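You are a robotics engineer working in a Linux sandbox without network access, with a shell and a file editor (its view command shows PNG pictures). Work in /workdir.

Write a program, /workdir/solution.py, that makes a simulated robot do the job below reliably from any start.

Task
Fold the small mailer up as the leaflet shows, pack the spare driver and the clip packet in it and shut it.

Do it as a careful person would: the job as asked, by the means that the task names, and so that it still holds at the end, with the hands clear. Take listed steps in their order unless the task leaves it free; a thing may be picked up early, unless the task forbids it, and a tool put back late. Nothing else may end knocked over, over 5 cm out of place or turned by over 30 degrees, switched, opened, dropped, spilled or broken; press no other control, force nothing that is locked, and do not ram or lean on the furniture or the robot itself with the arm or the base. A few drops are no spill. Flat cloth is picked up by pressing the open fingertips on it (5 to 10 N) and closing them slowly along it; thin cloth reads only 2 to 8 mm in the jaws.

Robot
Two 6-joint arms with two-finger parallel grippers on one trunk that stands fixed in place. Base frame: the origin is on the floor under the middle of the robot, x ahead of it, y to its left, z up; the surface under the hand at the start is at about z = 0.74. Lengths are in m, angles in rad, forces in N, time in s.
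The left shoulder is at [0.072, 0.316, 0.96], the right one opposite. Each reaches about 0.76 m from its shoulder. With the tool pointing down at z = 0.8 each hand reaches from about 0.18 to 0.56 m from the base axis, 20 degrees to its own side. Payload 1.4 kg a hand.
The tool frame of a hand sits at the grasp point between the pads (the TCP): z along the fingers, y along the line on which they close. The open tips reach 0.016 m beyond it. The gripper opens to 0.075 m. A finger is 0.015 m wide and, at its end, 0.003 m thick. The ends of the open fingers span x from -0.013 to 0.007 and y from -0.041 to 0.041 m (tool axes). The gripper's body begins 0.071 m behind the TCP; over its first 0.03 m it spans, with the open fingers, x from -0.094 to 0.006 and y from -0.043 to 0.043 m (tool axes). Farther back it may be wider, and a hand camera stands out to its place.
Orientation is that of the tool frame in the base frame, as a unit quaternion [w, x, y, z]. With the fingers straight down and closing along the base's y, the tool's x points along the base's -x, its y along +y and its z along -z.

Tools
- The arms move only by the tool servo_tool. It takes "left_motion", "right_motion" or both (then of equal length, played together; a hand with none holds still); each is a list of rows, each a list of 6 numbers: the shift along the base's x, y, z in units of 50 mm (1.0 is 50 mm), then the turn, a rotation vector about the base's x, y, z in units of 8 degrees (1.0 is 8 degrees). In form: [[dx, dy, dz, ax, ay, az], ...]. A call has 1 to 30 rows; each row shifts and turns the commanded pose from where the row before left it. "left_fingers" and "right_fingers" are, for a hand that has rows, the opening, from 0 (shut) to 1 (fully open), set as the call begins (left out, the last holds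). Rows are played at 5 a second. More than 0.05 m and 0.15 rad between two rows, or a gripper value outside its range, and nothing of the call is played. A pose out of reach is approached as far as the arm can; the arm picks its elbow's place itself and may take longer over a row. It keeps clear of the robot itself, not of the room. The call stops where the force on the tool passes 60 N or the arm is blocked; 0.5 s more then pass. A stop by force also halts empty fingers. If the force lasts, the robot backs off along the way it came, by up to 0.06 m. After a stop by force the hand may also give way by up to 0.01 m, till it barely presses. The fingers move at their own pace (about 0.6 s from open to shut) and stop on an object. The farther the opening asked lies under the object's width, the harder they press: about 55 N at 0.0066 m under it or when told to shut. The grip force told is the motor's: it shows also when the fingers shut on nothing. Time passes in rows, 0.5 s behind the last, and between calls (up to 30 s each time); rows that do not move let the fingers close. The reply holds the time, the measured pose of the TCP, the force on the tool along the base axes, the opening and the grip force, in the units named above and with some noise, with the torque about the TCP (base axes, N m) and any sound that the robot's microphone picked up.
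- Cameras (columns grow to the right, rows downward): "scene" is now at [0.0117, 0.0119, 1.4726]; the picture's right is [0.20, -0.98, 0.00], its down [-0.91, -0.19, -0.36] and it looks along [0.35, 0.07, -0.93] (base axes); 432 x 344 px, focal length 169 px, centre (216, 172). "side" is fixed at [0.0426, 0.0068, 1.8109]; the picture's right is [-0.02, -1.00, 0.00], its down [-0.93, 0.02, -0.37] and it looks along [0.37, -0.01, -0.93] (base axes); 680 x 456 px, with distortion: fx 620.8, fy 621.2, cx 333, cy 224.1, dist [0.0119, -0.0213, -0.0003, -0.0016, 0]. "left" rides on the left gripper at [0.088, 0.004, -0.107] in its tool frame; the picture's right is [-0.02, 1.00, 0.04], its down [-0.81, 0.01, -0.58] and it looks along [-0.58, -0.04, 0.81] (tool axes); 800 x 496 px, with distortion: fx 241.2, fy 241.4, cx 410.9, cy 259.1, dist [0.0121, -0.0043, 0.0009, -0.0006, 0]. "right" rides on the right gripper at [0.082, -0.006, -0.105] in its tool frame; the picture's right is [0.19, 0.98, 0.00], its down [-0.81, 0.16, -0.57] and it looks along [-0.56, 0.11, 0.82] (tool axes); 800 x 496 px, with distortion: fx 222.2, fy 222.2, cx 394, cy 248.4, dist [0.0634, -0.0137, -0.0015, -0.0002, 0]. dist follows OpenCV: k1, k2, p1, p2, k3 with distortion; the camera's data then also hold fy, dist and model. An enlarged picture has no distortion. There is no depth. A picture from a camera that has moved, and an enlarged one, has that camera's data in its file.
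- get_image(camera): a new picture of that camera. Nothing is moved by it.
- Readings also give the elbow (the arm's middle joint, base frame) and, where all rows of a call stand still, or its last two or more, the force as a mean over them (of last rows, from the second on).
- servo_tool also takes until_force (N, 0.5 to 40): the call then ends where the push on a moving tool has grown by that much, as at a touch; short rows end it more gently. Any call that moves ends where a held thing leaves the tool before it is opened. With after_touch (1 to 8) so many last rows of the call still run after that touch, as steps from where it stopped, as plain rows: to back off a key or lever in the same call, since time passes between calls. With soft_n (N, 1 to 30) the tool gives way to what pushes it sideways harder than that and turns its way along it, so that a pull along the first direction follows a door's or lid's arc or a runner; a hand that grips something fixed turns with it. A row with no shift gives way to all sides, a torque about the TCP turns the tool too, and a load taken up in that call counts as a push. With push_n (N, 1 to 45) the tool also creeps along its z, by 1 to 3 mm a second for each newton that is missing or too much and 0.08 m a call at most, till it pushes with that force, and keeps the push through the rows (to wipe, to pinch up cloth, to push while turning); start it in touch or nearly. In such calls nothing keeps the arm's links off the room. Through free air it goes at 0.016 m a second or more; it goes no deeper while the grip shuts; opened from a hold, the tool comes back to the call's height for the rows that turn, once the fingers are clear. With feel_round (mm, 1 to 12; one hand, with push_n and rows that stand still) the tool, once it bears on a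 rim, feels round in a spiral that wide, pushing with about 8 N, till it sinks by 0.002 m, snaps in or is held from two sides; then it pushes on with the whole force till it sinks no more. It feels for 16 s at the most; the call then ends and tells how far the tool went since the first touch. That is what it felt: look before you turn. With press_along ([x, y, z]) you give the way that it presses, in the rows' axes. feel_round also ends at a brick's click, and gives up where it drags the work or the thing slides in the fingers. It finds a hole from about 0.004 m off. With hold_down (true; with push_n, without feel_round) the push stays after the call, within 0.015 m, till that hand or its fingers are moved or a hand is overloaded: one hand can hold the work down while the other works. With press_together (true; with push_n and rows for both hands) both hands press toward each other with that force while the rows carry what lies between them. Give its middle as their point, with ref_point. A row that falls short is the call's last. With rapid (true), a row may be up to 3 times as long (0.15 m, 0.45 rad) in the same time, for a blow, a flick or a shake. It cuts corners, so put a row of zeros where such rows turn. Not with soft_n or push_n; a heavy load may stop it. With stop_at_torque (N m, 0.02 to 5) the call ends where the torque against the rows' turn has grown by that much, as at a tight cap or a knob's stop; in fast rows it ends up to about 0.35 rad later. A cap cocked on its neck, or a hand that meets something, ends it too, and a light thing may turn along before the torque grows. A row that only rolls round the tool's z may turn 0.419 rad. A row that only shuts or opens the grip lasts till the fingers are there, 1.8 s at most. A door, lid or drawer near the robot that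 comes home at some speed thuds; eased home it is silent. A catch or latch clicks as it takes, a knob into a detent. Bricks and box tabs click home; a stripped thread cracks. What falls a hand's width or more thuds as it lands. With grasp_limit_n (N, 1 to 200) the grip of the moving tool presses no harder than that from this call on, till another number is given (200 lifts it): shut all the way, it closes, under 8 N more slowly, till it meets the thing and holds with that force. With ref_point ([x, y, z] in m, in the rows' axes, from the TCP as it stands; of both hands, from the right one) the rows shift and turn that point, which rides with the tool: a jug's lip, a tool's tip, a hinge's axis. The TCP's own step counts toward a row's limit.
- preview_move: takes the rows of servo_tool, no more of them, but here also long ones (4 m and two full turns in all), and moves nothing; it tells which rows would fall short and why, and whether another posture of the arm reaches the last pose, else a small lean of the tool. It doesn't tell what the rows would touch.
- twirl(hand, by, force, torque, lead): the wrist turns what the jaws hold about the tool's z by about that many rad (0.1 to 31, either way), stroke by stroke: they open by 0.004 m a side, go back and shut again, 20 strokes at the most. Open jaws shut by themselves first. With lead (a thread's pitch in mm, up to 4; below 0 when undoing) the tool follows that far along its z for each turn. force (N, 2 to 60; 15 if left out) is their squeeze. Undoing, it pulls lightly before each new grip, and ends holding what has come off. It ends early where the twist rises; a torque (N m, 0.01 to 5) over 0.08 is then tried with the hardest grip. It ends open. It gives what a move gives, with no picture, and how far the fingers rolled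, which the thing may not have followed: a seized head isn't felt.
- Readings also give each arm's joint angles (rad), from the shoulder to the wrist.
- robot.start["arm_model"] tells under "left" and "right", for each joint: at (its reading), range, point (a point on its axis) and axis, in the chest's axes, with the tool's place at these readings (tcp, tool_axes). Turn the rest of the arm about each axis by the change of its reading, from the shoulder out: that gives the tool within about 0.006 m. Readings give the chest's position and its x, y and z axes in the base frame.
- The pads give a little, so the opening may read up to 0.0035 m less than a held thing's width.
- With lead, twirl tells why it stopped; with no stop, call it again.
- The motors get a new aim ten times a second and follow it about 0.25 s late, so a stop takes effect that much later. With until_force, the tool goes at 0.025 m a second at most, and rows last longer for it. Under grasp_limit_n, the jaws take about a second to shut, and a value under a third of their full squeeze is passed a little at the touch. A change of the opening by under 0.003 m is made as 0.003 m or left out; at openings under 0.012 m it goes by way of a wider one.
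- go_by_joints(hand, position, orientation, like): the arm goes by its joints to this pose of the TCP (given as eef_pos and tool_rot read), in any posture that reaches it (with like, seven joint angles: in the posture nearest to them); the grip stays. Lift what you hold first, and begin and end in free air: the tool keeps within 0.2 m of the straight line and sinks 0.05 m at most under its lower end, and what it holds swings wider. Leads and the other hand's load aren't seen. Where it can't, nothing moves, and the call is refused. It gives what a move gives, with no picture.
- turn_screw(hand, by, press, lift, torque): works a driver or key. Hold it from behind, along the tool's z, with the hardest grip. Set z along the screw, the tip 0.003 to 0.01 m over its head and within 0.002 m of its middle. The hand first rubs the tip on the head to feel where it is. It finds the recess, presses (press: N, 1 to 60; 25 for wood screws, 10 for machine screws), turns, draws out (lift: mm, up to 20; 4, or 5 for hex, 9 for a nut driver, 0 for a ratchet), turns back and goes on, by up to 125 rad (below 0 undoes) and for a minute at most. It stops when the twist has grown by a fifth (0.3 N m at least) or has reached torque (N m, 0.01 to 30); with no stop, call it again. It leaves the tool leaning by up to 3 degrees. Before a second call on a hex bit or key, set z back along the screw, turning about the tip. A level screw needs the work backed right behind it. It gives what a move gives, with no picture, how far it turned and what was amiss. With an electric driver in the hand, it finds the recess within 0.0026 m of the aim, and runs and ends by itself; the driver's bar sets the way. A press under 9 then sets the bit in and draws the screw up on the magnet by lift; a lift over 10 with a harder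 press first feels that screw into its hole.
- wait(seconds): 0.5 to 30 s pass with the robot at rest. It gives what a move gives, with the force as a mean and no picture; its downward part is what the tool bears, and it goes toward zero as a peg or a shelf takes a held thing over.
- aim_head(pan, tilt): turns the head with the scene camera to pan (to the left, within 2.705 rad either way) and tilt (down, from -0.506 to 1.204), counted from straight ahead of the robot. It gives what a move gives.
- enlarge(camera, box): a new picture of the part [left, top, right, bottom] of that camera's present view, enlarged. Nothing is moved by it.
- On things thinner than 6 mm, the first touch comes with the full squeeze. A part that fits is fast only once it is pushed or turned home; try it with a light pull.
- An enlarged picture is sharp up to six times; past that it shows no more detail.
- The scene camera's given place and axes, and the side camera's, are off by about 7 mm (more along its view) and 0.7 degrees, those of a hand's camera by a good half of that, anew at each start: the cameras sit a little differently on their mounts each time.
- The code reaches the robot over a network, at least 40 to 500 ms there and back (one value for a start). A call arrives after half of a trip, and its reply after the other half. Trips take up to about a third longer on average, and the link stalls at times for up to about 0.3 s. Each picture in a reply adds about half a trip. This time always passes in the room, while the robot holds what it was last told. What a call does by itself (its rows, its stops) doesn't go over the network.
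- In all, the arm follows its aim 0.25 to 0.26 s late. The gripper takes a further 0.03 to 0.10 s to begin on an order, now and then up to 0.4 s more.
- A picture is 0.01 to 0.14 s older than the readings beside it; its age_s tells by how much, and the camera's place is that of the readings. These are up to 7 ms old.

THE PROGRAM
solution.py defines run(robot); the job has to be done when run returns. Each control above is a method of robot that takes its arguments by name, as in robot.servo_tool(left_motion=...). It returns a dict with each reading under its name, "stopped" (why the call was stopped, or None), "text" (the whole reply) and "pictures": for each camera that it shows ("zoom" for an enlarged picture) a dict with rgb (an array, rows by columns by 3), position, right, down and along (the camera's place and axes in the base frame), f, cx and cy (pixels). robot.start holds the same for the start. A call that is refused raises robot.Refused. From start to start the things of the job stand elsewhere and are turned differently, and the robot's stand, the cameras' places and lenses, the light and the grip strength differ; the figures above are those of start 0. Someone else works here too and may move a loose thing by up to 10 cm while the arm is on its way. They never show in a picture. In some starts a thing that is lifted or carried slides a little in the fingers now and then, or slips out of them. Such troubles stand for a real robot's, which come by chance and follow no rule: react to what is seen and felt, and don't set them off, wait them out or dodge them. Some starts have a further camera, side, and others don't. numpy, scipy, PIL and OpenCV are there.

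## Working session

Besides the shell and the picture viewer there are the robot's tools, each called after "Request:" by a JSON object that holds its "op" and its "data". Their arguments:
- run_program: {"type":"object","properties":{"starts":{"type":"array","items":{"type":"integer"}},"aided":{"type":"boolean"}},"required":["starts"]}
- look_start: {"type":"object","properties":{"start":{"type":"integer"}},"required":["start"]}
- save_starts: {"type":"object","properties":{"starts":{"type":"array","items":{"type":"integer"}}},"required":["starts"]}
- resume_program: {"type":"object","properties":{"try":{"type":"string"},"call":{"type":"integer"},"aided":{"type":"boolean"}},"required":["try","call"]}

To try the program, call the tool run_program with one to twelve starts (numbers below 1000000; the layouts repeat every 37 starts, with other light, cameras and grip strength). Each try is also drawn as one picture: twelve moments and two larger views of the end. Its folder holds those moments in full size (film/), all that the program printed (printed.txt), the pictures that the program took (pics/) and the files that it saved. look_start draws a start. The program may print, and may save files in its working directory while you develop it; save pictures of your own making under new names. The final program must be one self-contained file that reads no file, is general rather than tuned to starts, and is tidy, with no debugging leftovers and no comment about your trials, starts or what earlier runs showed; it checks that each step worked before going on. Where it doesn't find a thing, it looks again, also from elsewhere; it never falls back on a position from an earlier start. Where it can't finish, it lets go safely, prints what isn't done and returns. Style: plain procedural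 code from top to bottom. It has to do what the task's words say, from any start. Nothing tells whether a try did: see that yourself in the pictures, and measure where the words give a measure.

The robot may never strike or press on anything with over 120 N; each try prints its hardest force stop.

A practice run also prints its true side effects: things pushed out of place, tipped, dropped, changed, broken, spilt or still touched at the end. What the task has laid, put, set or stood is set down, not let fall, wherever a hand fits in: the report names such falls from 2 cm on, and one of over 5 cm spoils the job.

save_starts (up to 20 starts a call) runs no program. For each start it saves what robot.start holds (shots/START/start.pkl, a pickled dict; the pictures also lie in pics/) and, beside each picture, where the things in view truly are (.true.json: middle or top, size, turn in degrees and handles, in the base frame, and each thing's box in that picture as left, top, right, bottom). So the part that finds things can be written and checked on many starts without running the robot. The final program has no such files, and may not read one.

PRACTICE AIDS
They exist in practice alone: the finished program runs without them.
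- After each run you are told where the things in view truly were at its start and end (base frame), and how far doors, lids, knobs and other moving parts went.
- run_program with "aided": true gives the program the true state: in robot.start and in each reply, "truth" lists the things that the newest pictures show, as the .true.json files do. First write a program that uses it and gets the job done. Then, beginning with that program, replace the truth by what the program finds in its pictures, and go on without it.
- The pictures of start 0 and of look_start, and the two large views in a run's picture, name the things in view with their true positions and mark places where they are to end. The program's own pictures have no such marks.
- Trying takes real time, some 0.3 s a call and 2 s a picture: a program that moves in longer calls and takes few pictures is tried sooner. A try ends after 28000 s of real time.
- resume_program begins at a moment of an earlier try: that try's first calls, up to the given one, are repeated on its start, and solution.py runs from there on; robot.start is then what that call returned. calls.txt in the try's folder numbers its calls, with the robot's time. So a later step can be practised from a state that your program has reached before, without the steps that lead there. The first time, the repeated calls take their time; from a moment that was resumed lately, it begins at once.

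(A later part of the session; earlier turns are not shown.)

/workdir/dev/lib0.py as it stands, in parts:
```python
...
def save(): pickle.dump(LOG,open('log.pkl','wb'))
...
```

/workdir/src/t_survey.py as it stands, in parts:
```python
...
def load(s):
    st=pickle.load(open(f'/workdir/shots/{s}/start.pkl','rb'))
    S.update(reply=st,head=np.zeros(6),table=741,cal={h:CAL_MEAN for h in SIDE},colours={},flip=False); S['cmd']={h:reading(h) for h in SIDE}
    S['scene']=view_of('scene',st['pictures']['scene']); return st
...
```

```bash
cd /workdir/dev; cat kin.py mail.py | cut -c1-260
```

```text
SIDE={'left':1,'right':-1}
LIMITS=np.array([[-2.58,2.58],[-1.53,2.05],[0.33,3.05],[-1.53,1.53],[-1.53,1.53],[-2.05,2.05]])
def rot(v):
    return cv2.Rodrigues(np.array(v,float))[0]
def rx(a): c,s=np.cos(a),np.sin(a); return np.array([[1,0,0],[0,c,-s],[0,s,c]])
def ry(a): c,s=np.cos(a),np.sin(a); return np.array([[c,0,s],[0,1,0],[-s,0,c]])
def rz(a): c,s=np.cos(a),np.sin(a); return np.array([[c,-s,0],[s,c,0],[0,0,1]])
def chain(h,q):
    p0=np.array([.06,.3*SIDE[h],.96]); R=rz(q[0]); n=R[:,1]
    p1=p0+.02*R[:,0]; p2=p1+.264*(R@ry(q[1]))[:,2]; p3=p2+.2523*(R@ry(q[1]+q[2]-.2402))[:,2]
    R=R@ry(q[1]+q[2]+q[3]); a4=R[:,0]; p4=p3+.074*R[:,2]
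    R=R@rx(q[4])@rz(q[5])
    return pose(p4+R@[.044,0,.1662],R),np.array([p0,p1,p2,p3,p4,p4]),np.array([[0,0,1],n,n,n,a4,R[:,2]])
def joints(h,T):
    w=T[:3,3]-T[:3,:3]@[.044,0,.1662]-[.06,.3*SIDE[h],.96]
    q0=np.arctan2(w[1],w[0]); R=rz(-q0)@T[:3,:3]
    pitch=np.arctan2(R[0,2],R[2,2])%(2*np.pi); q4=-np.arcsin(np.clip(R[1,2],-1,1)); q5=np.arctan2(R[1,0],R[1,1])
    r=np.hypot(w[0],w[1])-.02-.074*np.sin(pitch); z=w[2]-.074*np.cos(pitch)
    e=np.arccos(np.clip((r*r+z*z-.264**2-.2523**2)/(2*.264*.2523),-1,1))
    q1=np.arctan2(r,z)-np.arctan2(.2523*np.sin(e),.264+.2523*np.cos(e))
    return np.array([q0,q1,e+.2402,pitch-q1-e-.2402,q4,q5])
def margin(h,T):
    q=joints(h,T); return min((q-LIMITS[:,0]).min(),(LIMITS[:,1]-q).min())
def weight_torques(h,q):
    T,P,A=chain(h,q); g=P[4]+.04*A[5]
    C=np.array([(P[1]+P[2])/2,(P[2]+P[3])/2,(P[3]+P[4])/2,g,.7*g+.3*T[:3,3]]); W=9.8*np.array([1.3,1,.45,.4,.6])
    out=np.zeros(6)
    for j in range(1,6):
        m=W[j-1:]@(C[j-1:]-P[j]); out[j]=m[0]*A[j][1]-m[1]*A[j][0]
    return out
CAL_SD=np.r_[[.012]*3,[.035]*3,[.005]*3,[.007]*3,.001,.001,.003,.003,[.004]*3,[.006]*3]
CAL0=np.r_[np.zeros(12),.001,.0018,.0055,.0055,np.zeros(6)]
def true_of(h,T,y=None,pre=None):
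    y=S['cal'][h] if y is None else y
    if pre is None:
        q=joints(h,T); pre=q,weight_torques(h,q),inv(chain(h,q)[0])@T
    q,g,rest=pre
    o=np.array([.06,.3*SIDE[h],.92]); R=rot(y[9:12])
    return pose(y[6:9]+o-R@o,R)@chain(h,q+y[:6]+np.r_[0,y[12:16],0]*g)[0]@rest
def cmd_of(h,T):
    C=T
    for _ in range(3): C=C@inv(true_of(h,C))@T
    return C
FLEX=np.array([.001,.001,.0018,.0055,.0055,.0055])
def where(h):
    T=read(S['r'],h); y=S['cal'][h].copy(); y[:6]-=FLEX*KP*(joints(h,S['cmd'][h])-joints(h,T))
    return true_of(h,T,y)
def hand(p,az,lean,roll=0,at=(0,0,0)):
    R=tool(az,lean,roll); return pose((np.array(p,float)-R@(np.array(at,float)+[0,0,17.5]))/1000,R)
def tip(h,at=(0,0,0)): return ap(inv(S['B'])@where(h),(np.array(at)+[0,0,17.5])/1000)*1000
KP=np.array([80,80,80,10,10,10.])
def aim(h,w):
    T,F,at=(w+((0,0,0),))[:3] if isinstance(w,tuple) else (w,None,None)
    C=cmd_of(h,S['B']@T)
    if F is not None:
        q=joints(h,C); _,P,A=chain(h,q)
        C=chain(h,q+np.cross(A,ap(C,np.add(at,[0,0,16])/1000)-P)@(S['B'][:3,:3]@F)*(1/KP+FLEX))[0]
    return C
def resume(robot,st):
    init(robot); S['B']=np.array(st['B']); S['cal']={h:np.array(st['cal'][h]) for h in SIDE}; S['cmd']={h:np.array(st['cmd'][h]) for h in SIDE}
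    S['side']=call('get_image',camera='side')['pictures']['side']
    S['scene']=call('get_image',camera='scene')['pictures']['scene']
def sind(a): return np.sin(np.radians(a))
def cosd(a): return np.cos(np.radians(a))
def go(paths,**kw):
    P={h:[aim(h,T) for T in (p if isinstance(p,list) else [p])] for h,p in paths.items()}
    G=S.setdefault('gap',{h:S['r'][h+'_finger_gap'] for h in SIDE})
    for h in P:
        if h+'_fingers' in kw: G[h]=kw[h+'_fingers']*.075
        m=[margin(h,T) for T in P[h]]
        if min(m)<.02: log('REACH',S['n']+1,h,np.argmin(m),round(min(m),2),joints(h,P[h][np.argmin(m)]).round(2))
        m=[body_gap(h,T,G[h]) for T in P[h]]
        if min(m)<.022: log('BODY',S['n']+1,h,np.argmin(m),round(min(m)*1000))
    Q={h:[aim(h,T[0] if isinstance(T,tuple) else T) for T in (p if isinstance(p,list) else [p])] for h,p in paths.items()}
    N=S.setdefault('nom',dict(S['cmd'])) if 'DRY' in globals() else {h:read(S['r'],h) for h in SIDE}
    m=[arm_gap(*[Q[h][min(i,len(Q[h])-1)] if h in Q else N[h] for h in SIDE],G['left'],G['right']) for i in range(max(map(len,Q.values())))]
    m2=[arm_gap(*[T if k==h else N[k] for k in SIDE],G['left'],G['right']) for h in P for T in P[h]]
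    if min(m+m2)<.015: log('ARMS',S['n']+1,np.argmin(m),round(min(m)*1000),'cmd',np.argmin(m2),round(min(m2)*1000))
    for h in Q:
        if 'DRY' in globals():
            hit={}
            for i,(U,V) in enumerate(zip([N[h]]+Q[h],Q[h])):
                for t in (.25,.5,.75,1):
                    W=true_of(h,pose(U[:3,3]*(1-t)+t*V[:3,3],rot(t*rvec(V[:3,:3]@U[:3,:3].T))@U[:3,:3]))
                    for (d,k),n,lim in zip(clearance(h,W,G[h]*1000,S.get('A',{})),'fb',(0,8)):
                        if d<lim and d<hit.get(n+':'+k,(99,))[0]: hit[n+':'+k]=round(d),i
            if hit: log('HIT',S['n']+1,h,hit)
        N[h]=Q[h][-1]; z=[]
        for T in Q[h]:
            C,r=balls(h,true_of(h,T),G[h]); z.append((C[:,2]-r)[8:].min()-S['B'][2,3])
        if min(z)<0: log('TABLE',S['n']+1,h,np.argmin(z),round(min(z)*1000))
    return move(P,**kw)
def at(p,cam,lx=0,ly=0,off=(0,0,0)):
    R=rot(np.radians([-ly,lx,0]))@rz(np.radians(cam))@np.diag([1.,-1,-1])
    return pose((np.array(p,float)-R@np.add(off,[0,0,17.5]))/1000,R)
OTHER={'left':'right','right':'left'}
def mirror(w):
    if isinstance(w,list): return [mirror(v) for v in w]
    if isinstance(w,tuple): return (mirror(w[0]),np.multiply(w[1],[-1,1,1]))+tuple(np.multiply(v,[1,-1,1]) for v in w[2:])
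    return np.diag([-1.,1,1,1])@w@np.diag([1.,-1,1,1])
def who(h): return OTHER[h] if S.get('flip') else h
def act(h,path=None,other=None,jaws=None,ojaws=None,**kw):
    h=who(h)
    P={k:mirror(p) if S.get('flip') else p for k,p in ((h,path),(OTHER[h],other)) if p is not None}
    if jaws is not None: kw[h+'_fingers']=jaws/75
    if ojaws is not None: kw[OTHER[h]+'_fingers']=ojaws/75
    return go(P,**kw)
L,R='left','right'
TIPF=np.array([[.0055,-.001,.015],[.0055,.001,.015]])
def find_tips(c,M,gap):
    lum=cv2.GaussianBlur(c['rgb'].astype(np.float32).mean(2),(0,0),.7); out=[]
    for s in (-1,1):
        p=pix(c,ap(M,[[.005,s*(gap/2+.001),.015],[.0,s*(gap/2+.002),.0]])); d=p[0]-p[1]; d/=np.linalg.norm(d); e=np.array([d[1],-d[0]])
        k=c['f']/250
        a=np.arange(-30,22,.25)*k; b=np.arange(-24,24,.25)*k
        im=samp(lum,p[0]+a[:,None,None]*d+b[None,:,None]*e)
        lo=np.percentile(im[:60],8); hi=np.median(im[130:])
        if hi-lo<20 or im[170:].std()>12: return None
        n,lab=cv2.connectedComponents((im<(lo+hi)/2).astype(np.uint8))
        if not lab[0].any(): return None
        m=lab==np.bincount(lab[0][lab[0]>0]).argmax()
        i,j=np.nonzero(m); t=i>=i.max()-4
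        out.append(p[0]+a[i.max()]*d+b[j[t]].mean()*e)
    return np.array(out)
def observe_flat(h):
    c=call('get_image',camera=h)['pictures'][h]; T=read(S['r'],h); X=inv(T)@camT(c)
    M,(P,e,n),res=fit_flat(c,inv(where(h)@X@tw(S['cal'][h][16:]))@S['B'])
    f=lambda x: np.sum((pix(c,ap(tw(x)@M,P))-e)*n,1)
    Jm=np.array([(f(d*1e-5)-f(np.zeros(6)))/1e-5 for d in np.eye(6)]).T
    cov=inv(Jm.T@Jm)*1.0+np.diag([.0002]*3+[.0008]*3)**2
    q=joints(h,T); g=S['r'][h+'_finger_gap']
    o=dict(h=h,T=T,X=X,M=M,W=np.linalg.cholesky(inv(cov)).T,pre=(q,weight_torques(h,q),inv(chain(h,q)[0])@T),tips=find_tips(c,inv(X),g),gap=g,c={k:c[k] for k in ('f','fy','cx','cy','dist')})
    log('flat',h,len(P),res,None if o['tips'] is None else o['tips'].ravel())
    return o
def calibrate(obs):
    B0=S['B']
    tp={h:np.median([o['tips'] for o in obs if o['h']==h and o['tips'] is not None],0) for h in SIDE}
    def res(x):
        B=B0@tw([*x[:3],0,0,x[3]]); out=[x[:4]/[.02,.02,.01,.05]]
        for h,y in zip(SIDE,(x[4:26],x[26:])):
            out.append(y/CAL_SD); y=y+CAL0; K=tw(y[16:])
            for o in obs:
                if o['h']==h:
                    D=inv(true_of(h,o['T'],y,o['pre'])@o['X']@K)@B@inv(o['M'])
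                    out.append(o['W']@np.r_[D[:3,3],D[2,1],D[0,2],D[1,0]]); k=o
            out.append((pix(k['c'],ap(inv(k['X']@K),TIPF+np.outer([-1,1],[0,k['gap']/2,0])))-tp[h]).ravel()/.4)
        return np.concatenate(out)
    r=least_squares(res,np.zeros(48),x_scale=.01,max_nfev=6)
    S['B']=B0@tw([*r.x[:3],0,0,r.x[3]]); S['cal']={'left':r.x[4:26]+CAL0,'right':r.x[26:]+CAL0}
    log('cal cost',r.cost,len(r.fun),r.x[:4])
def state():
    return 'STATE='+repr({'B':S['B'].tolist(),'cal':{h:S['cal'][h].tolist() for h in SIDE},'cmd':{h:S['cmd'][h].tolist() for h in SIDE}})
def show(*hs):
    for h in hs:
        T=read(S['r'],h); C=S['cmd'][h]; m=truth(S['r'])['mailer'] if 'truth' in S['r'] else {'centre':0,'yaw':0,'tilt':0}
        log(S['n'],h[0],'tip',tip(h,S.get('at',{}).get(h,(0,0,0))).round(1),'F',(np.array(S['r'].get(h+'_mean force',S['r'][h+'_force']))@S['B'][:3,:3]).round(1),m['centre'],m['yaw'],m['tilt'],angles(S['r']) if 'truth' in S['r'] else '')
def snap(p=(0,0,30),size=.4,cam='side'): return zoom(cam,ap(S['B'],np.array(p)/1000),size)
def push(h):
    T=read(S['r'],h); q=joints(h,T); _,P,A=chain(h,q); w=1/np.array([.5,.5,.5,.06,.06,.06])
    return np.linalg.lstsq(np.cross(A,ap(T,[0,0,.016])-P)*w[:,None],KP*(joints(h,S['cmd'][h])-q)*w,rcond=None)[0]@S['B'][:3,:3]
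def balls(h,T,gap=.075,rail=.038):
    q=joints(h,T); _,P,A=chain(h,q); g=gap/2
    L=[(0,s*(g+.001),.010,.006) for s in (-1,1)]+[(-.006,s*(g+.003),-.008,.011) for s in (-1,1)]+[(x,s*(g+.007),-.03,.012) for s in (-1,1) for x in (-.005,-.028)]+[(x,s*(g+.01),-.055,.016) for s in (-1,1) for x in (-.01,-.035,-.06)]
    L+=[(x,y,-.085,.024) for x in (-.015,-.044,-.073) for y in (-rail,0,rail)]+[(-.044,0,z,.032) for z in (-.11,-.135,-.166)]+[(.02,0,-.11,.016),(.05,0,-.115,.016),(.085,0,-.115,.018)]
    L=np.array(L)
    return np.r_[ap(T,L[:,:3]),[P[4]-.035*A[4],P[4]-.068*A[4],P[3],(P[3]+P[4])/2]+[P[3]+(P[2]-P[3])*t for t in (.2,.4,.6,.8,1)]],np.r_[L[:,3],.035,.036,.04,.035,[.035]*4,.045]
def body_gap(h,T,gap=.075):
    C,r=balls(h,T,gap)
    return (np.hypot(np.maximum(C[:,0]-.15,0),np.maximum(C[:,2]-.85,0))-r).min()
def arm_gap(Tl,Tr,gl=.075,gr=.075):
    (A,a),(B,b)=balls('left',Tl,gl),balls('right',Tr,gr)
    return (np.linalg.norm(A[:,None]-B,axis=2)-a[:,None]-b).min()
# panel: parent, hinge point (flat, mm), direction away from the hinge
PANELS={'front':('floor',(0,-51.5),(0,-1)),'back':('floor',(0,51.5),(0,1)),'lid':('back',(0,109.4),(0,1)),'tuck':('lid',(0,209),(0,1))}
for n,s in (('L',-1),('R',1)):
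    PANELS.update({'fear'+n:('front',(84.8*s,-81),(s,0)),'bear'+n:('back',(84.8*s,81),(s,0)),'outer'+n:('floor',(88.3*s,0),(s,0)),'top'+n:('outer'+n,(146.4*s,0),(s,0)),'inner'+n:('top'+n,(153*s,0),(s,0)),'wing'+n:('lid',(77*s,157.5),(s,0))})
TN={'front wall':'front','back wall':'back','lid':'lid','tuck flap':'tuck'}
for n,w in (('L','left'),('R','right')):
    TN.update({w+' front ear':'fear'+n,w+' back ear':'bear'+n,w+' outer wall':'outer'+n,w+' wall top':'top'+n,w+' inner wall':'inner'+n,w+' lid wing':'wing'+n})
def panel(name,A):
    if name=='floor': return np.eye(4)
    parent,p,d=PANELS[name]; R=rot(np.radians(A.get(name,0))*np.array([d[1],-d[0],0])); p=np.array([*p,0])
    return panel(parent,A)@pose(p-R@p,R)
def tang():
    S.setdefault('A',{}).update({TN[k]:t['now'] for k,t in truth().items() if 'now' in t}); return S['A']
def truebox():
    t=truth(); A=tang(); B=boxT(); P=[(0,0)]; Q=[t['mailer']['centre'][:2]]
    for k,v in t.items():
        if 'pivot' in v and all(p=='floor' or any(TN.get(j)==p for j in t) for p in [PANELS[TN[k]][0]]) and TN[k][:4] not in('wing','tuck'):
            P.append(ap(panel(TN[k],A),[*PANELS[TN[k]][1],0])[:2]/1000); Q.append(v['pivot'][:2])
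    P=np.array(P)@[1,1j]; Q=np.array(Q)@[1,1j]
    z=np.sum((Q-Q.mean())*np.conj(P-P.mean()))+.003*(B[0,0]+1j*B[1,0]); z/=abs(z); c=Q.mean()-z*P.mean()
    return pose([c.real,c.imag,S.setdefault('tz',B[2,3])],rz(np.angle(z)))
def retruth():
    B=S['G']@truebox(); D=inv(S['B'])@B; S['B']=B
    if np.abs(D[:2,3]).max()>.001 or abs(D[1,0])>.01: log('moved',(D[:2,3]*1000).round(1),round(np.degrees(D[1,0]),1))
def state():
    return 'STATE='+repr({'A':S.get('A',{}),'tz':float(S['tz']),'gap':S['gap'],'G':S['G'].tolist(),'B':S['B'].tolist(),'cal':{h:S['cal'][h].tolist() for h in SIDE},'cmd':{h:S['cmd'][h].tolist() for h in SIDE},'n':S['n']})
def resume(robot,st):
    init(robot); S.update(st); S['G']=np.array(st['G']); S['B']=np.array(st['B']); S['cal']={h:np.array(st['cal'][h]) for h in SIDE}; S['cmd']={h:np.array(st['cmd'][h]) for h in SIDE}
    S['scene']=call('get_image',camera='scene')['pictures']['scene']
def mark(name): log('MARK',name,S['n'],state())
def show(*hs):
    hs=[who(h) for h in hs]; old=dict(S.get('shown',{})); A=tang(); S['shown']=dict(A); D=inv(S['B'])@S['G']@truebox()
    log(S['n'],*[f"{h[0]} {tip(h,S.get('at',{}).get(h,(0,0,0))).round(1)} F{(np.array(S['r'].get(h+'_mean force',S['r'][h+'_force']))@S['B'][:3,:3]).round(1)} g{S['r'][h+'_finger_gap']*1000:.1f}" for h in hs],
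        'box',(D[:2,3]*1000).round(),round(np.degrees(D[1,0]),1),truth()['mailer']['tilt'] or '',' '.join(f'{k}={v}' for k,v in A.items() if abs(v-old.get(k,0))>.6))
def snap(p=(0,0,30),size=.4,cam='scene'): return zoom(cam,ap(S['B'],np.array(p)/1000),size)
def on(name,A,x,y,z=0): return ap(panel(name,A),[x,y,z])
def normal(name,A): return panel(name,A)[:3,2]
def dry(**A):
    if 'DRY' in globals(): S['A'].update(A)
```

```bash
cd /workdir/dev; for f in f13 f14 f15 f16 f17 f18 ecal clear dry plan; do echo "## $f"; cat $f.py | cut -c1-260; done; for f in *.sh; do echo "## $f"; cat $f; done; cat util.py mont.py
```

```text
## f13
def run(robot):
    resume(robot,STATE)
    back(); snap((0,0,60),.5); mark('back'); front(); snap((0,0,60),.5); mark('front')
    turn(S['G']@pose([.42,0,S['tz']],rz(-np.pi/2))); aside(L); aside(R)
    for S['flip'] in (False,True):
        pry(L,(-142,-22),(-1,0),270,66.7,38,side=15); aside(L); dry(**{nm('inner'):18})
    mark('spry')
    S['flip']=False; ears(); unpress(R,80); aside(R); aside(L)
    S['flip']=True; ears(); snap((0,0,40),.5); mark('ears')
    lift(); unpress(R,80); aside(R); crease(); aside(L); mark('crease')
    roll(); aside(L); snap((0,0,40),.5); mark('roll')
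## f14
def run(robot):
    resume(robot,STATE)
    S['flip']=False; ears(); unpress(R,80); aside(R); aside(L)
    S['flip']=True; ears(); snap((0,0,40),.5); mark('ears')
    lift(); unpress(R,80); aside(R); crease(); aside(L); mark('crease')
    roll(); aside(L); snap((0,0,40),.5); mark('roll')
## f15
def run(robot):
    resume(robot,STATE); S['flip']=True; S['held']=at([52,-2,2],260,3,-29),18
    unpress(R,70); aside(R); S['flip']=False
    hold(); lift(); unpress(R,70); aside(R); crease(); aside(L); mark('crease')
    hold(); roll(); unpress(R,90); mark('roll'); seat(); aside(L); aside(R); snap((0,0,60),.5); mark('seat')
## f16
def run(robot):
    resume(robot,STATE); S['flip']=False; retruth()
    grip(); STATE['B']=S['B']=S['G']@pose([.42,0,S['tz']],rz(-np.pi/2)); act(R,mirror(GRIP),rest=2); show(R); mark('grip')
    tuck(); mark('tuck')
    act(L,at([-190,40,170],330,-55,0),jaws=75)
    P=flap('wingL',-107,156.5,0,-55,3.5); snap((0,40,100),.5); mark('wing')
    act(R,mirror(GRIP),jaws=40,rest=1); act(R,slide(mirror(GRIP),130)); show(L); S['flip']=True
    P=flap('wingL',-107,156.5,0,-55,3.5); snap((0,40,100),.5); mark('wings')
    Q=pose([0,-.028,0],np.eye(3))@P
    act(L,Q,mirror(Q),jaws=75,ojaws=75,step=.01,rest=1); show(L); act(L,slide(Q,90),mirror(slide(Q,90)),step=.012); show(L);  snap((0,40,100),.5); mark('free')
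## f17
def run(robot):
    resume(robot,STATE); S['flip']=False
    hold(); roll(); retruth(); seat(); aside(L); mark('seat')
## f18
def run(robot):
    resume(robot,STATE); S['flip']=False
    shut(); snap((0,0,60),.5); mark('shut')
## ecal
def drag(goal):
    Z=pose([0,0,S['tz']],np.eye(3))
    for k in range(6):
        B=truebox(); D=inv(goal)@B; a=-np.arctan2(D[1,0],D[0,0]); c=ap(B,[0,.05,0]); d=ap(goal,[0,.05,0])-c
        log('drag',d,np.degrees(a))
        if np.linalg.norm(d)<.008 and abs(a)<.05: break
        a=np.clip(a,-1,1); S['B']=Z
        def spot(h,t,z): return hand(1000*np.r_[(c+t*d+rz(a*(t-.5))@[0,.085*SIDE[h],0])[:2],0]+[0,0,z],-40*SIDE[h],18,0)
        def way(h,t):
            v=spot(h,t+.01,0)[:3,3]-spot(h,t,0)[:3,3]; return v/np.linalg.norm(v)
        go({h:[spot(h,0,50),spot(h,0,10)] for h in SIDE},left_fingers=0,right_fingers=0)
        go({h:[spot(h,0,0),(spot(h,0,0),[0,0,-5])] for h in SIDE},step=.01); z={h:tip(h)[2] for h in SIDE}
        e={h:where(h)[:3,3]-(Z@spot(h,0,z[h]))[:3,3] for h in SIDE}
        put=lambda h,t:pose(e[h],np.eye(3))@spot(h,t,z[h])
        go({h:[(put(h,t),way(h,t)*3+[0,0,-5]) for t in np.linspace(0,1,7)] for h in SIDE},step=.012,rest=1)
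        log([(where(h)[:3,3]-(Z@put(h,1))[:3,3])*1000 for h in SIDE],S['r']['left_force'],S['r']['right_force'])
        go({h:[(inv(Z)@where(h),[0,0,-5]),inv(Z)@where(h),pose([0,0,.05],np.eye(3))@inv(Z)@where(h)] for h in SIDE},step=.015)
def run(robot):
    init(robot); S['cal']={h:CAL0.copy() for h in SIDE}
    home={h:pose([.32,.35*s,.95],tool(0,0)) for h,s in SIDE.items()}
    move(home)
    call('aim_head',pan=0,tilt=1.0); S['scene']=call('get_image',camera='scene')['pictures']['scene']
    k=np.sign(truebox()[0,0]); drag(pose([.42,-.07*k,S['tz']],rz(np.pi/2*(1-k))))
    move(home,left_fingers=1,right_fingers=1); S['gap']={h:.075 for h in SIDE}
    B=S['B']=truebox(); V=inv(B)@pose([.42,-.02*k,S['tz']],rz(-np.pi/2))
    obs=[]
    for h,s in SIDE.items():
        for p,az,lean,roll in [([-60,-30,90],60,10,0),([-70,-10,50],60,0,70),([-40,20,60],55,45,80),([-50,20,60],10,35,0),([-50,30,60],95,35,0),([-40,40,60],35,50,-80),([-70,-10,50],60,0,-70)]:
            go({h:V@hand([s*p[0],p[1],p[2]],90+s*(az-90),lean,s*roll)},rest=1)
            if 'DRY' not in globals(): obs.append(observe_flat(h))
        move({h:home[h]})
    if 'DRY' in globals(): return
    calibrate(obs); S['G']=S['B']@inv(B)
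    call('get_image',camera='scene')
    call('wait',seconds=.5)
    mark('cal')
    save()
## clear
def _polys():
    sym=lambda L:L+[(-x,y) for x,y in L[::-1]]
    P={'floor':sym([(88,-51),(88,51)]),'front':sym([(84.8,-109.4),(84.8,-51.5)]),'back':sym([(84.8,51.5),(84.8,109.4)]),'lid':sym([(77,109.4),(77,209)]),'tuck':sym([(72.4,209),(72.4,242),(66,254),(53,260.7)])}
    for n,s in (('L',-1),('R',1)):
        e=[(84.8,54.8),(132,54.8),(132,91),(106.8,105.8),(85,107.2)]
        for k,L in {'bear':e,'fear':[(x,-y) for x,y in e],'outer':[(88.3,-52.9),(146.4,-52.9),(146.4,52.9),(88.3,52.9)],'top':[(146.4,-48.7),(153,-48.5),(153,48.5),(146.4,48.7)],'inner':[(153,-48.5),(208.7,-45.6),(208.7,45.6),(153,48.5)],'wing':[(77,112.3),(92
    return {k:np.array(v,float) for k,v in P.items()}
POLY=_polys()
def pdist(Q,O):
    d=np.roll(O,-1,0)-O; v=Q[:,None,:2]-O; t=np.clip((v*d).sum(2)/(d*d).sum(1),0,1)
    cr=d[:,0]*v[...,1]-d[:,1]*v[...,0]; inside=(cr>=0).all(1)|(cr<=0).all(1)
    return np.hypot(np.linalg.norm(v-t[...,None]*d,axis=2).min(1)*~inside,Q[:,2])-1.5
FP=np.array([(x,y,17.5-t) for t in np.arange(10,72,3.) for x in (6,-t*.46,-6-.93*t) for y in (0,np.interp(t,[0,28,70],[2.5,7,24]))])
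def clearance(h,W,g,A):
    Bi=inv(S["B"]); C,r=balls(h,W,g/1000,.026); C=ap(Bi,C[14:])*1000; r=r[14:]*1000
    F=ap(Bi@W,np.r_[(FP+[0,g/2,0]),(FP+[0,g/2,0])*[1,-1,1]]/1000)*1000
    f=[(F[:,2].min()+1.5,'table')]; b=[((C[:,2]-r).min()+1.5,'table')]; X=np.r_[F,C]
    for k,O in POLY.items():
        T=panel(k,A)
        if T[2,2]>.999 and abs(T[2,3])<1: continue
        d=pdist((X-T[:3,3])@T[:3,:3],O); f.append((d[:len(F)].min(),k)); b.append(((d[len(F):]-r).min(),k))
    return min(f),min(b)
## dry
import sys,os,pickle,glob,numpy as np
os.chdir('/tmp')
g={}; exec(open('/workdir/solution.py').read(),g)
st=pickle.load(open('/workdir/shots/16/start.pkl','rb'))
from scipy.spatial.transform import Rotation as Rot
class Fake:
    Refused=Exception
    def __init__(s): s.start=dict(st); s.start.update(s.tr()); s.gap={'left':0,'right':0}
    def tr(s):
        B=np.linalg.inv(g['STATE']['G'])@g['STATE']['B'] if 'G' in g['STATE'] else g['pose']([.42,0,.745],g['rz'](-np.pi/2))
        return {'truth':[{'name':'small mailer','centre':B[:3,3].tolist(),'yaw':np.degrees(np.arctan2(B[1,0],B[0,0])),'tilt':0}]}
    def __getattr__(s,n):
        def f(**k):
            r=dict(st); r.update(s.tr()); r['text']='clock'; r['stopped']=None; r['pictures']=dict(st['pictures'],zoom=st['pictures']['scene'])
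            for h in ('left','right'):
                if h+'_fingers' in k: s.gap[h]=k[h+'_fingers']*.075
                T=g['S']['cmd'][h]; r[h+'_eef_pos']=T[:3,3]; r[h+'_tool_rot']=np.roll(Rot.from_matrix(T[:3,:3]).as_quat(),1); r[h+'_mean force']=[0,0,0]; r[h+'_finger_gap']=s.gap[h]
            return r
        return f
g['log']=lambda *a: print(*a) if str(a[0]) in('REACH','BODY','ARMS','TABLE','HIT') else None
g['DRY']=True
g['run'](Fake()); print('calls',g['S']['n'])
## plan
import itertools,sys
for f in ('lib0','vis0','kin','mail'): exec(open(f'/workdir/dev/{f}.py').read())
exec(open('/workdir/dev/clear.py').read())
S['cal']={h:np.zeros(22) for h in SIDE}
def place(x,y,yaw): S['B']=pose([x,y,.742],rz(np.radians(yaw)))
def check(h,w,A,g,other=None,og=0):
    T=w[0] if isinstance(w,tuple) else w; W=S['B']@T
    m=margin(h,W)
    if m<0: return {'J':m*100}
    C=aim(h,w) if isinstance(w,tuple) else W
    o={'J':min(m,margin(h,C))*100,'plate':body_gap(h,C,g/1000)*1000-12}
    c=clearance(h,W,g,A); o.update({'f:'+c[0][1]:c[0][0]*4+8,'b:'+c[1][1]:c[1][0]})
    if other is not None:
        O=S['B']@(other[0] if isinstance(other,tuple) else other)
        o['arm']=min(arm_gap(*((X,O,g/1000,og/1000) if h=='left' else (O,X,og/1000,g/1000))) for X in (W,C))*1000-3
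    return o
def score(h,frames,g,other=None,og=0,floor=-1e9):
    out={}
    for fr in frames:
        for k,v in check(h,fr[0],fr[1],fr[2] if len(fr)>2 else g,other,og).items(): out[k]=min(v,out.get(k,1e9))
        if min(out.values())<floor: break
    return out
def fmt(o): return ' '.join(f'{k}={v:.0f}' for k,v in sorted(o.items(),key=lambda t:t[1])[:4])
def search(h,fn,grids,g=0,other=None,og=0,top=3,name=''):
    R=[]; G=list(itertools.product(*grids)); np.random.default_rng(0).shuffle(G)
    for p in G:
        o=score(h,fn(*p),g,other,og,R[top-1][0] if len(R)>=top else -1e9); R.append((min(o.values()),p,o)); R.sort(key=lambda r:-r[0]); R=R[:top]
    for s,p,o in R: print(name,h[0],[int(v) for v in p],fmt(o))
    return R[0][1]
## l.sh
cd /workdir; d=$(ls -d runs/* | tail -1); sed 's/STATE=.*//; s/box \[ *-\?0\. *-\?0\.\] -\?0\.[0-4] *//; s/  */ /g' $d/log.txt | cut -c1-200
## last.sh
cd /workdir; d=$(ls -d runs/* | tail -1); bash dev/l.sh; rm -f v/a.png; python3 dev/mont.py v/a.png ${2:-2} ${3:-500} $(ls -v $d/pics/*.png | tail -${1:-4})
## mk.sh
cd /workdir; cat dev/{lib0,vis0,kin,mail,clear,steps,st}.py dev/$1.py > solution.py; python3 dev/dry.py
## st.sh
cd /workdir; d=$(ls -d runs/$1* | tail -1); grep "^MARK $2" $d/log.txt | tail -1 | tee >(cut -c1-30 >&2) | sed 's/^.*STATE=/STATE=/; s/np.float64//g' > dev/st.py; echo $d
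import json,glob,pickle,numpy as np,cv2,os
from PIL import Image
def loadpic(f):
    c=json.load(open(f[:-4]+'.json')); c['rgb']=np.array(Image.open(f).convert('RGB'))
    for k in ('position','right','down','along'): c[k]=np.array(c[k])
    c['file']=f
    return c
def rundir(n): return glob.glob('/workdir/runs/%03d_*'%int(n))[0]
def loadrun(n):
    d=rundir(n); L=pickle.load(open(d+'/log.pkl','rb'))
    fs=[f for f in sorted(glob.glob(d+'/pics/*.png'),key=lambda f:int(os.path.basename(f).split('_')[0])) if not os.path.basename(f).startswith('000')]
    need=[(e,c) for e in L[1:] for c in e[2]['pictures']]
    fs=fs[len(fs)-len(need):]
    for (e,c),f in zip(need,fs):
        assert f.endswith(c+'.png'),(f,c)
        e[2]['pictures'][c]['rgb']=np.array(Image.open(f).convert('RGB')); e[2]['pictures'][c]['file']=f
    return L
import sys,os
from PIL import Image, ImageDraw
# usage: mont.py out cols width files...
out,cols,w=sys.argv[1],int(sys.argv[2]),int(sys.argv[3])
fs=[f for f in sys.argv[4:] if os.path.exists(f)]
ims=[Image.open(f).convert('RGB') for f in fs]
ims=[i.resize((w,int(i.height*w/i.width)),Image.LANCZOS) for i in ims]
h=max(i.height for i in ims)
rows=(len(ims)+cols-1)//cols
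M=Image.new('RGB',(cols*w,rows*h))
for k,(i,f) in enumerate(zip(ims,fs)):
    ImageDraw.Draw(i).text((3,3),os.path.basename(f)[:-4],fill='red')
    M.paste(i,(k%cols*w,k//cols*h))
M.save(out)
```

```bash
cd /workdir; cat dev/lib0.py | cut -c1-240; ls runs | tail -40 | tr '\n' ' '; ls runs/067_start14 runs/067_start14/pics; cat shots/3/pics/*scene.true.json | python3 -c "
import json,sys
d=json.load(sys.stdin)
for t in d['things']: print(t if 'mailer' not in t['name'] or t['name']=='small mailer' or 'lid' in t['name'] else t['name'])"
```

```text
import numpy as np, cv2, pickle, time
from scipy.spatial.transform import Rotation as Rot
np.set_printoptions(precision=4,suppress=True,linewidth=200)
S={}
LOG=[]
def log(*a):
    with open('log.txt','a') as f: print(*a,file=f)
def pose(p,R):
    T=np.eye(4); T[:3,:3]=R; T[:3,3]=p; return T
def rot(v): return Rot.from_rotvec(np.array(v,float)).as_matrix()
def rvec(R): return Rot.from_matrix(R).as_rotvec()
def read(r,h):
    q=r[h+'_tool_rot']; return pose(r[h+'_eef_pos'],Rot.from_quat([q[1],q[2],q[3],q[0]]).as_matrix())
def init(robot):
    S['robot']=robot; S['r']=robot.start; S['n']=0
    S['cmd']={h:read(robot.start,h) for h in ('left','right')}
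    LOG.append(('start',{},strip(robot.start),None))
def strip(r):
    d={k:v for k,v in r.items() if k!='pictures'}
    d['pictures']={c:{k:v for k,v in p.items() if k!='rgb'} for c,p in r.get('pictures',{}).items()}
    return d
def call(name,**k):
    r=getattr(S['robot'],name)(**k); S['n']+=1
    if 'left_eef_pos' in r: S['r']=r
    LOG.append((name,k,strip(r),{h:S['cmd'][h].copy() for h in S['cmd']}))
    if r.get('stopped'): S['cmd']={h:read(r,h) for h in S['cmd']}
    S['last']=r
    for l in r['text'].split('\n'):
        if name not in('enlarge','preview_move') and not l.startswith(('left_','right_','chest','head','clock','taken','left joints allow','right joints allow')): log('TEXT',S['n'],l[:160])
    return r
def save(): pickle.dump(LOG,open('log.pkl','wb'))
def rows_to(A,B,n):
    d=np.r_[(B[:3,3]-A[:3,3])/0.05,rvec(B[:3,:3]@A[:3,:3].T)/np.radians(8)]/n
    return [d.tolist()]*n
def move(paths,step=0.03,astep=0.12,rest=0,**kw):
    paths={h:(p if isinstance(p,list) else [p]) for h,p in paths.items()}
    rows={h:[] for h in paths}
    for i in range(max(len(p) for p in paths.values())):
        tg={h:p[min(i,len(p)-1)] for h,p in paths.items()}
        n=max(max(np.linalg.norm(tg[h][:3,3]-S['cmd'][h][:3,3])/step,np.linalg.norm(rvec(tg[h][:3,:3]@S['cmd'][h][:3,:3].T))/astep) for h in tg)
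        n=max(1,int(np.ceil(n-1e-6)))
        for h in tg:
            rows[h]+=rows_to(S['cmd'][h],tg[h],n); S['cmd'][h]=tg[h].copy()
    for h in rows: rows[h]+=[[0]*6]*rest
    N=len(rows[h])
    for a in range(0,N,30):
        r=call('servo_tool',**{h+'_motion':rows[h][a:a+30] for h in rows},**kw)
        if r['stopped']: break
        if 'out of reach' in r['text']: raise SystemExit
    return r
DOWN=np.diag([-1.,1,-1])
def tool(az,lean,roll=0):
    # fingers point toward azimuth az, leaning from straight down; roll 0: camera under/behind
    return rot([0,0,np.radians(az)])@rot([0,-np.radians(lean),0])@DOWN@rot([0,0,np.radians(roll)])
def truth(r=None):
    r=r or S.get('last') or S['r']
    return {t['name'].replace('small mailer ','').replace('small ',''):t for t in r['truth']}
def angles(r=None):
    return {k:t['now'] for k,t in truth(r).items() if 'now' in t and abs(t['now'])>0.5}
def boxT():
    m=truth()['mailer']; return pose(m['centre'],rot([0,0,np.radians(m['yaw'])]))
def project(c,P):
    d=np.atleast_2d(P)-c['position']; x=d@np.array(c['right'])/(d@np.array(c['along'])); y=d@np.array(c['down'])/(d@np.array(c['along']))
    return np.c_[c['cx']+c['f']*x,c['cy']+c.get('fy',c['f'])*y]
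def zoom(cam,P,size,c=None):
    c=c or S.get(cam) or S['robot'].start['pictures'][cam]
    u,v=project(c,np.array(P))[0]; H,W=c['rgb'].shape[:2]
    w=size*c['f']/np.linalg.norm(np.array(P)-c['position'])/2; hh=w*H/W
    u=np.clip(u,w,W-w); v=np.clip(v,hh,H-hh)
    return call('enlarge',camera=cam,box=[int(u-w),int(v-hh),int(u+w),int(v+hh)])
028_start6 029_start6 030_start6 031_start6 032_start14 033_start14 034_start14 035_start14 036_start14 037_start14 038_start14 039_start14 040_start14 041_start14 042_start14 043_start14 044_start14 045_start14 046_start14 047_start14 048_start14 049_start14 050_start14 051_start14 052_start14 053_start14 054_start14 055_start14 056_start14 057_start14 058_start14 059_start14 060_start14 061_start14 062_start14 063_start14 064_start14 065_start14 066_start14 067_start14 runs/067_start14:
calls.txt
film
film.png
log.txt
pics
printed.txt
solution.py

runs/067_start14/pics:
426_scene.json
426_scene.png
435_zoom.json
435_zoom.png
445_zoom.json
445_zoom.png
{'name': 'small mailer', 'centre': [0.515, -0.053, 0.74], 'size': [0.176, 0.103, 0.003], 'yaw': 86.0, 'tilt': 0, 'foot_top_z': [0.738, 0.741], 'box': [174, 139, 219, 164]}
{'name': 'spare driver', 'centre': [0.337, -0.386, 0.747], 'size': [0.099, 0.038, 0.017], 'yaw': -141.0, 'tilt': 0, 'foot_top_z': [0.738, 0.755], 'box': [277, 162, 304, 182]}
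small mailer inside
{'name': 'clip packet', 'centre': [0.39, 0.242, 0.746], 'size': [0.068, 0.044, 0.016], 'yaw': -104.0, 'tilt': 0, 'foot_top_z': [0.738, 0.755], 'box': [110, 189, 133, 202]}
{'name': 'small mailer left lid wing', 'centre': [0.349, -0.139, 0.74], 'handles': [[0.337, -0.158, 0.74]], 'moves': 'turns', 'axis': [-1.0, 0.07, 0.0], 'pivot': [0.352, -0.118, 0.74], 'now': 0.0, 'shut_open': [90.0, 0.0], 'box': [219, 173, 235, 195]}
{'name': 'small mailer right lid wing', 'centre': [0.363, 0.057, 0.74], 'handles': [[0.354, 0.077, 0.74]], 'moves': 'turns', 'axis': [1.0, -0.07, 0.0], 'pivot': [0.363, 0.036, 0.74], 'now': 0.0, 'shut_open': [90.0, 0.0], 'box': [166, 179, 181, 202]}
small mailer tuck flap
small mailer left back ear
{'name': 'small mailer lid', 'centre': [0.356, -0.041, 0.74], 'moves': 'turns', 'axis': [0.07, 1.0, 0.0], 'pivot': [0.406, -0.045, 0.74], 'now': -0.0, 'shut_open': [90.0, 0.0], 'box': [180, 173, 224, 203]}
small mailer left wall top
small mailer left inner wall
small mailer left outer wall
small mailer right back ear
small mailer back wall
small mailer left front ear
small mailer right outer wall
```

View /workdir/start0/pics/000_scene.png

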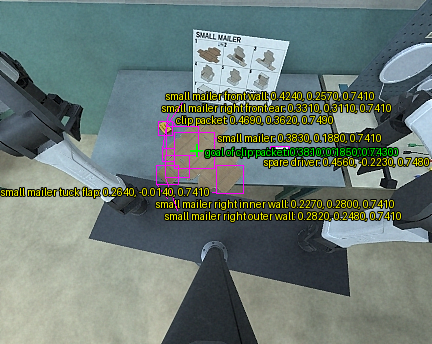

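```bash
cd /workdir; for r in 055 058 060 063 064 066 067; do echo $r $(ls runs/${r}*/pics/*.png | xargs -n1 basename | tr '\n' ' '); done; python3 dev/mont.py v/a.png 4 380 $(ls runs/055*/pics/*zoom.png | head -3) $(ls runs/058*/pics/*zoom.png | tail -2) $(ls runs/060*/pics/*zoom.png | tail -1) $(ls runs/064*/pics/*zoom.png | tail -1) runs/067*/pics/445_zoom.png
```

```text
055 090_scene.png 129_zoom.png 167_zoom.png 214_zoom.png
058 211_scene.png 261_zoom.png 303_zoom.png
060 310_zoom.png 311_scene.png
063 340_scene.png
064 365_scene.png 379_zoom.png 397_zoom.png 414_zoom.png 417_zoom.png
066 416_zoom.png 417_scene.png 430_zoom.png 439_zoom.png
067 426_scene.png 435_zoom.png 445_zoom.png
```

View /workdir/v/a.png

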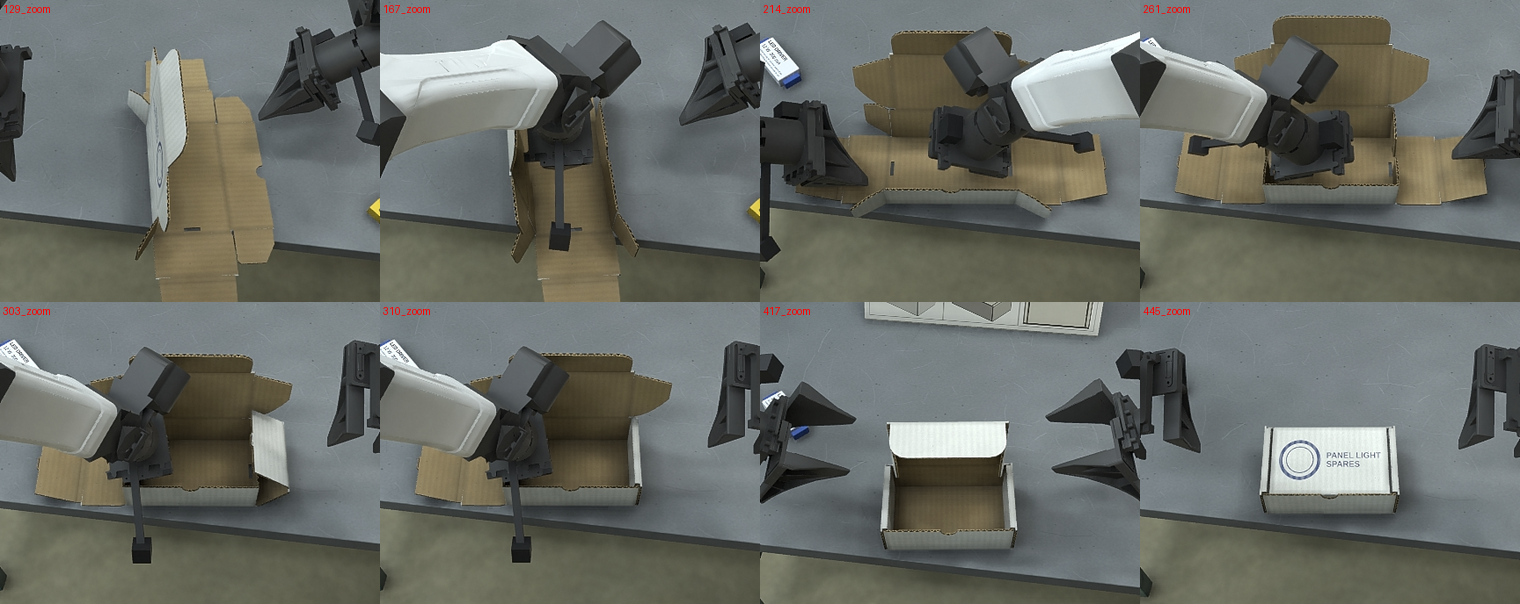

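```bash
cd /workdir; bash dev/l.sh | cut -c1-150; python3 - <<'E'
import json,glob
for f in glob.glob('shots/3/pics/*scene.true.json'):
    for t in json.load(open(f))['things']:
        if 'inside' in t['name']: print(t)
import sys; sys.path.insert(0,'dev')
from PIL import Image
C=[]
for s in range(37):
    for f in glob.glob(f'shots/{s}/pics/*.true.json'):
        for t in json.load(open(f))['things']:
            if t['name'] in('spare driver','clip packet'):
                b=t['box']; C.append(((b[2]-b[0])*(b[3]-b[1]),t['name'],f,b,t['tilt']))
print(set(c[4] for c in C))
M=Image.new('RGB',(1400,400))
for r,n in enumerate(('spare driver','clip packet')):
    for k,c in enumerate(sorted([c for c in C if c[1]==n],reverse=True)[:7]):
        b=c[3]; x,y=(b[0]+b[2])//2,(b[1]+b[3])//2; w=max(b[2]-b[0],b[3]-b[1])*.7
        M.paste(Image.open(c[2].replace('.true.json','.png')).crop((x-w,y-w,x+w,y+w)).resize((200,200),Image.LANCZOS),(200*k,200*r))
M.save('v/a.png')
E
```

```text
368 l [ -2.8 -0.8 125.9] F[-0.6 -0.2 1.4] g44.1 fearL=89.4 innerL=98.7 topL=80.5 outerL=89.6 front=89.5 bearL=89.5 back=91.0 fearR=89.4 wingL=103.4 tu
369 l [ -2.9 -21.6 97.3] F[-1.3 -1. 0.9] g44.1 tuck=105.8 lid=47.6
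370 l [ -2.4 -20.9 95.3] F[ 1.3 -0.5 3.6] g34.9 box [ 0. -1.] 0.3 tuck=115.8 lid=50.7
371 l [ -1.8 -29.6 78.1] F[ 0.2 -0.2 3.1] g34.4 box [ 0. -1.] 0.3 tuck=111.6 lid=66.2
372 l [ -1.9 -31.3 74.3] F[-0.2 0.6 3. ] g34.4 box [ 0. -1.] 0.0 tuck=109.1 lid=69.9
374 l [ -3.5 -33.6 74.7] F[-3.6 -3.2 1.9] g39.7 box [ 0. -1.] 0.0 tuck=103.3
375 l [ -1.9 -36.1 78.1] F[-1.4 -0.5 1.7] g50.6 box [ 0. -1.] 0.1 tuck=103.9 lid=68.9
376 l [ -0.9 -43.5 76.3] F[0.4 2.3 1.4] g74.8 box [ 0. -1.] 0.3 lid=68.1
377 l [ -1.4 -48. 53.7] F[ 0.9 0.4 11.5] g74.8 box [-1. -2.] 0.3 tuck=93.7 lid=91.5
378 l [ -1.4 -48. 53.7] F[ 0.6 0.4 11.3] g74.8 box [-1. -2.] 0.3 
379 l [ -3.8 -54.5 71.3] F[ 0.7 0.1 -1.2] g74.5 box [-1. -2.] 0.3 
380 l [ -2.3 -54.8 156.2] F[-1.4 -0.3 -0.3] g74.5 box [-1. -2.] 0.3 
381 l [-190.7 -30. 121.3] F[ 1.1 0.2 -1.4] g74.5 box [-1. -2.] 0.3 
MARK shut 382 
{'name': 'small mailer inside', 'top': [0.511, -0.052, 0.741], 'size': [0.132, 0.076], 'yaw': 86.0}Traceback (most recent call last):
  File "<stdin>", line 12, in <module>
KeyError: 'box'
```

View /workdir/v/a.png

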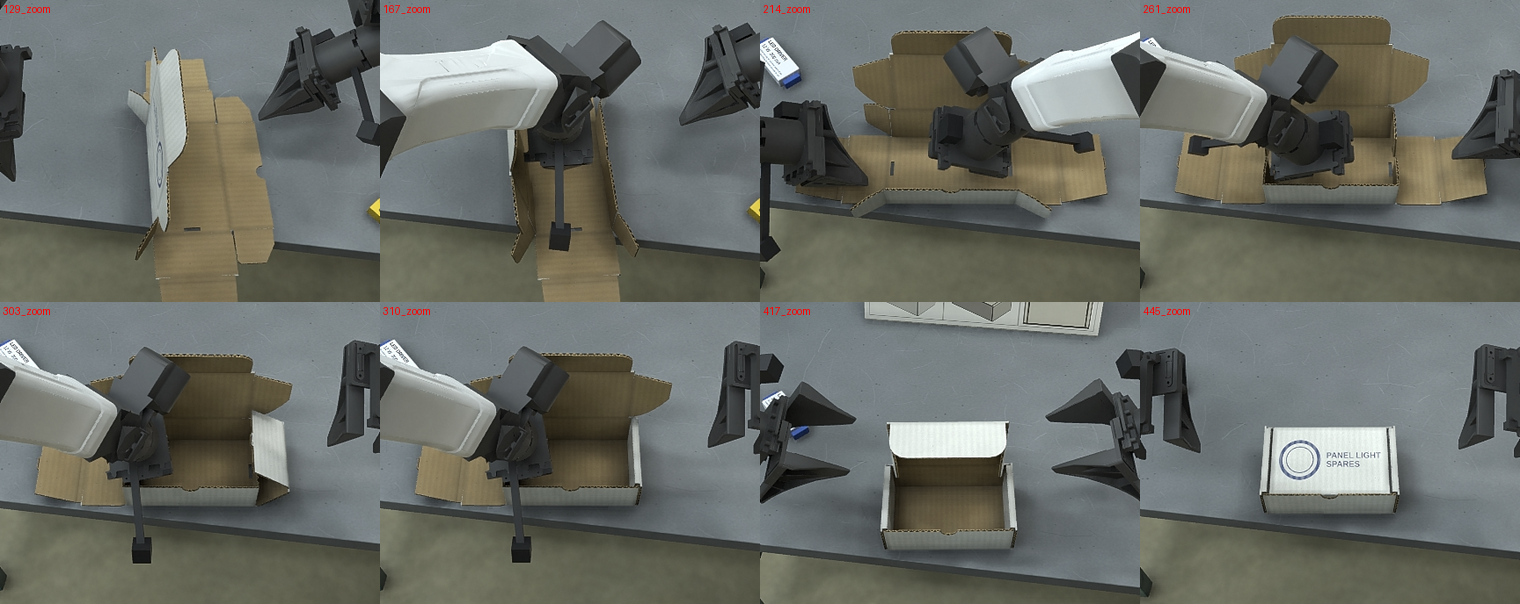

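```bash
cd /workdir; python3 - <<'E'
import json,glob
from PIL import Image
C=[]
for s in range(37):
    for f in glob.glob(f'shots/{s}/pics/*.true.json'):
        for t in json.load(open(f))['things']:
            if t['name'] in('spare driver','clip packet') and 'box' in t:
                b=t['box']; C.append(((b[2]-b[0])*(b[3]-b[1]),t['name'],f,b,t['tilt']))
print(set(c[4] for c in C))
M=Image.new('RGB',(1260,360))
for r,n in enumerate(('spare driver','clip packet')):
    for k,c in enumerate(sorted([c for c in C if c[1]==n],reverse=True)[:7]):
        b=c[3]; x,y=(b[0]+b[2])//2,(b[1]+b[3])//2; w=max(b[2]-b[0],b[3]-b[1])*.7
        M.paste(Image.open(c[2].replace('.true.json','.png')).crop((x-w,y-w,x+w,y+w)).resize((180,180),Image.LANCZOS),(180*k,180*r))
M.save('v/a.png')
E
```

```text
{0}
```

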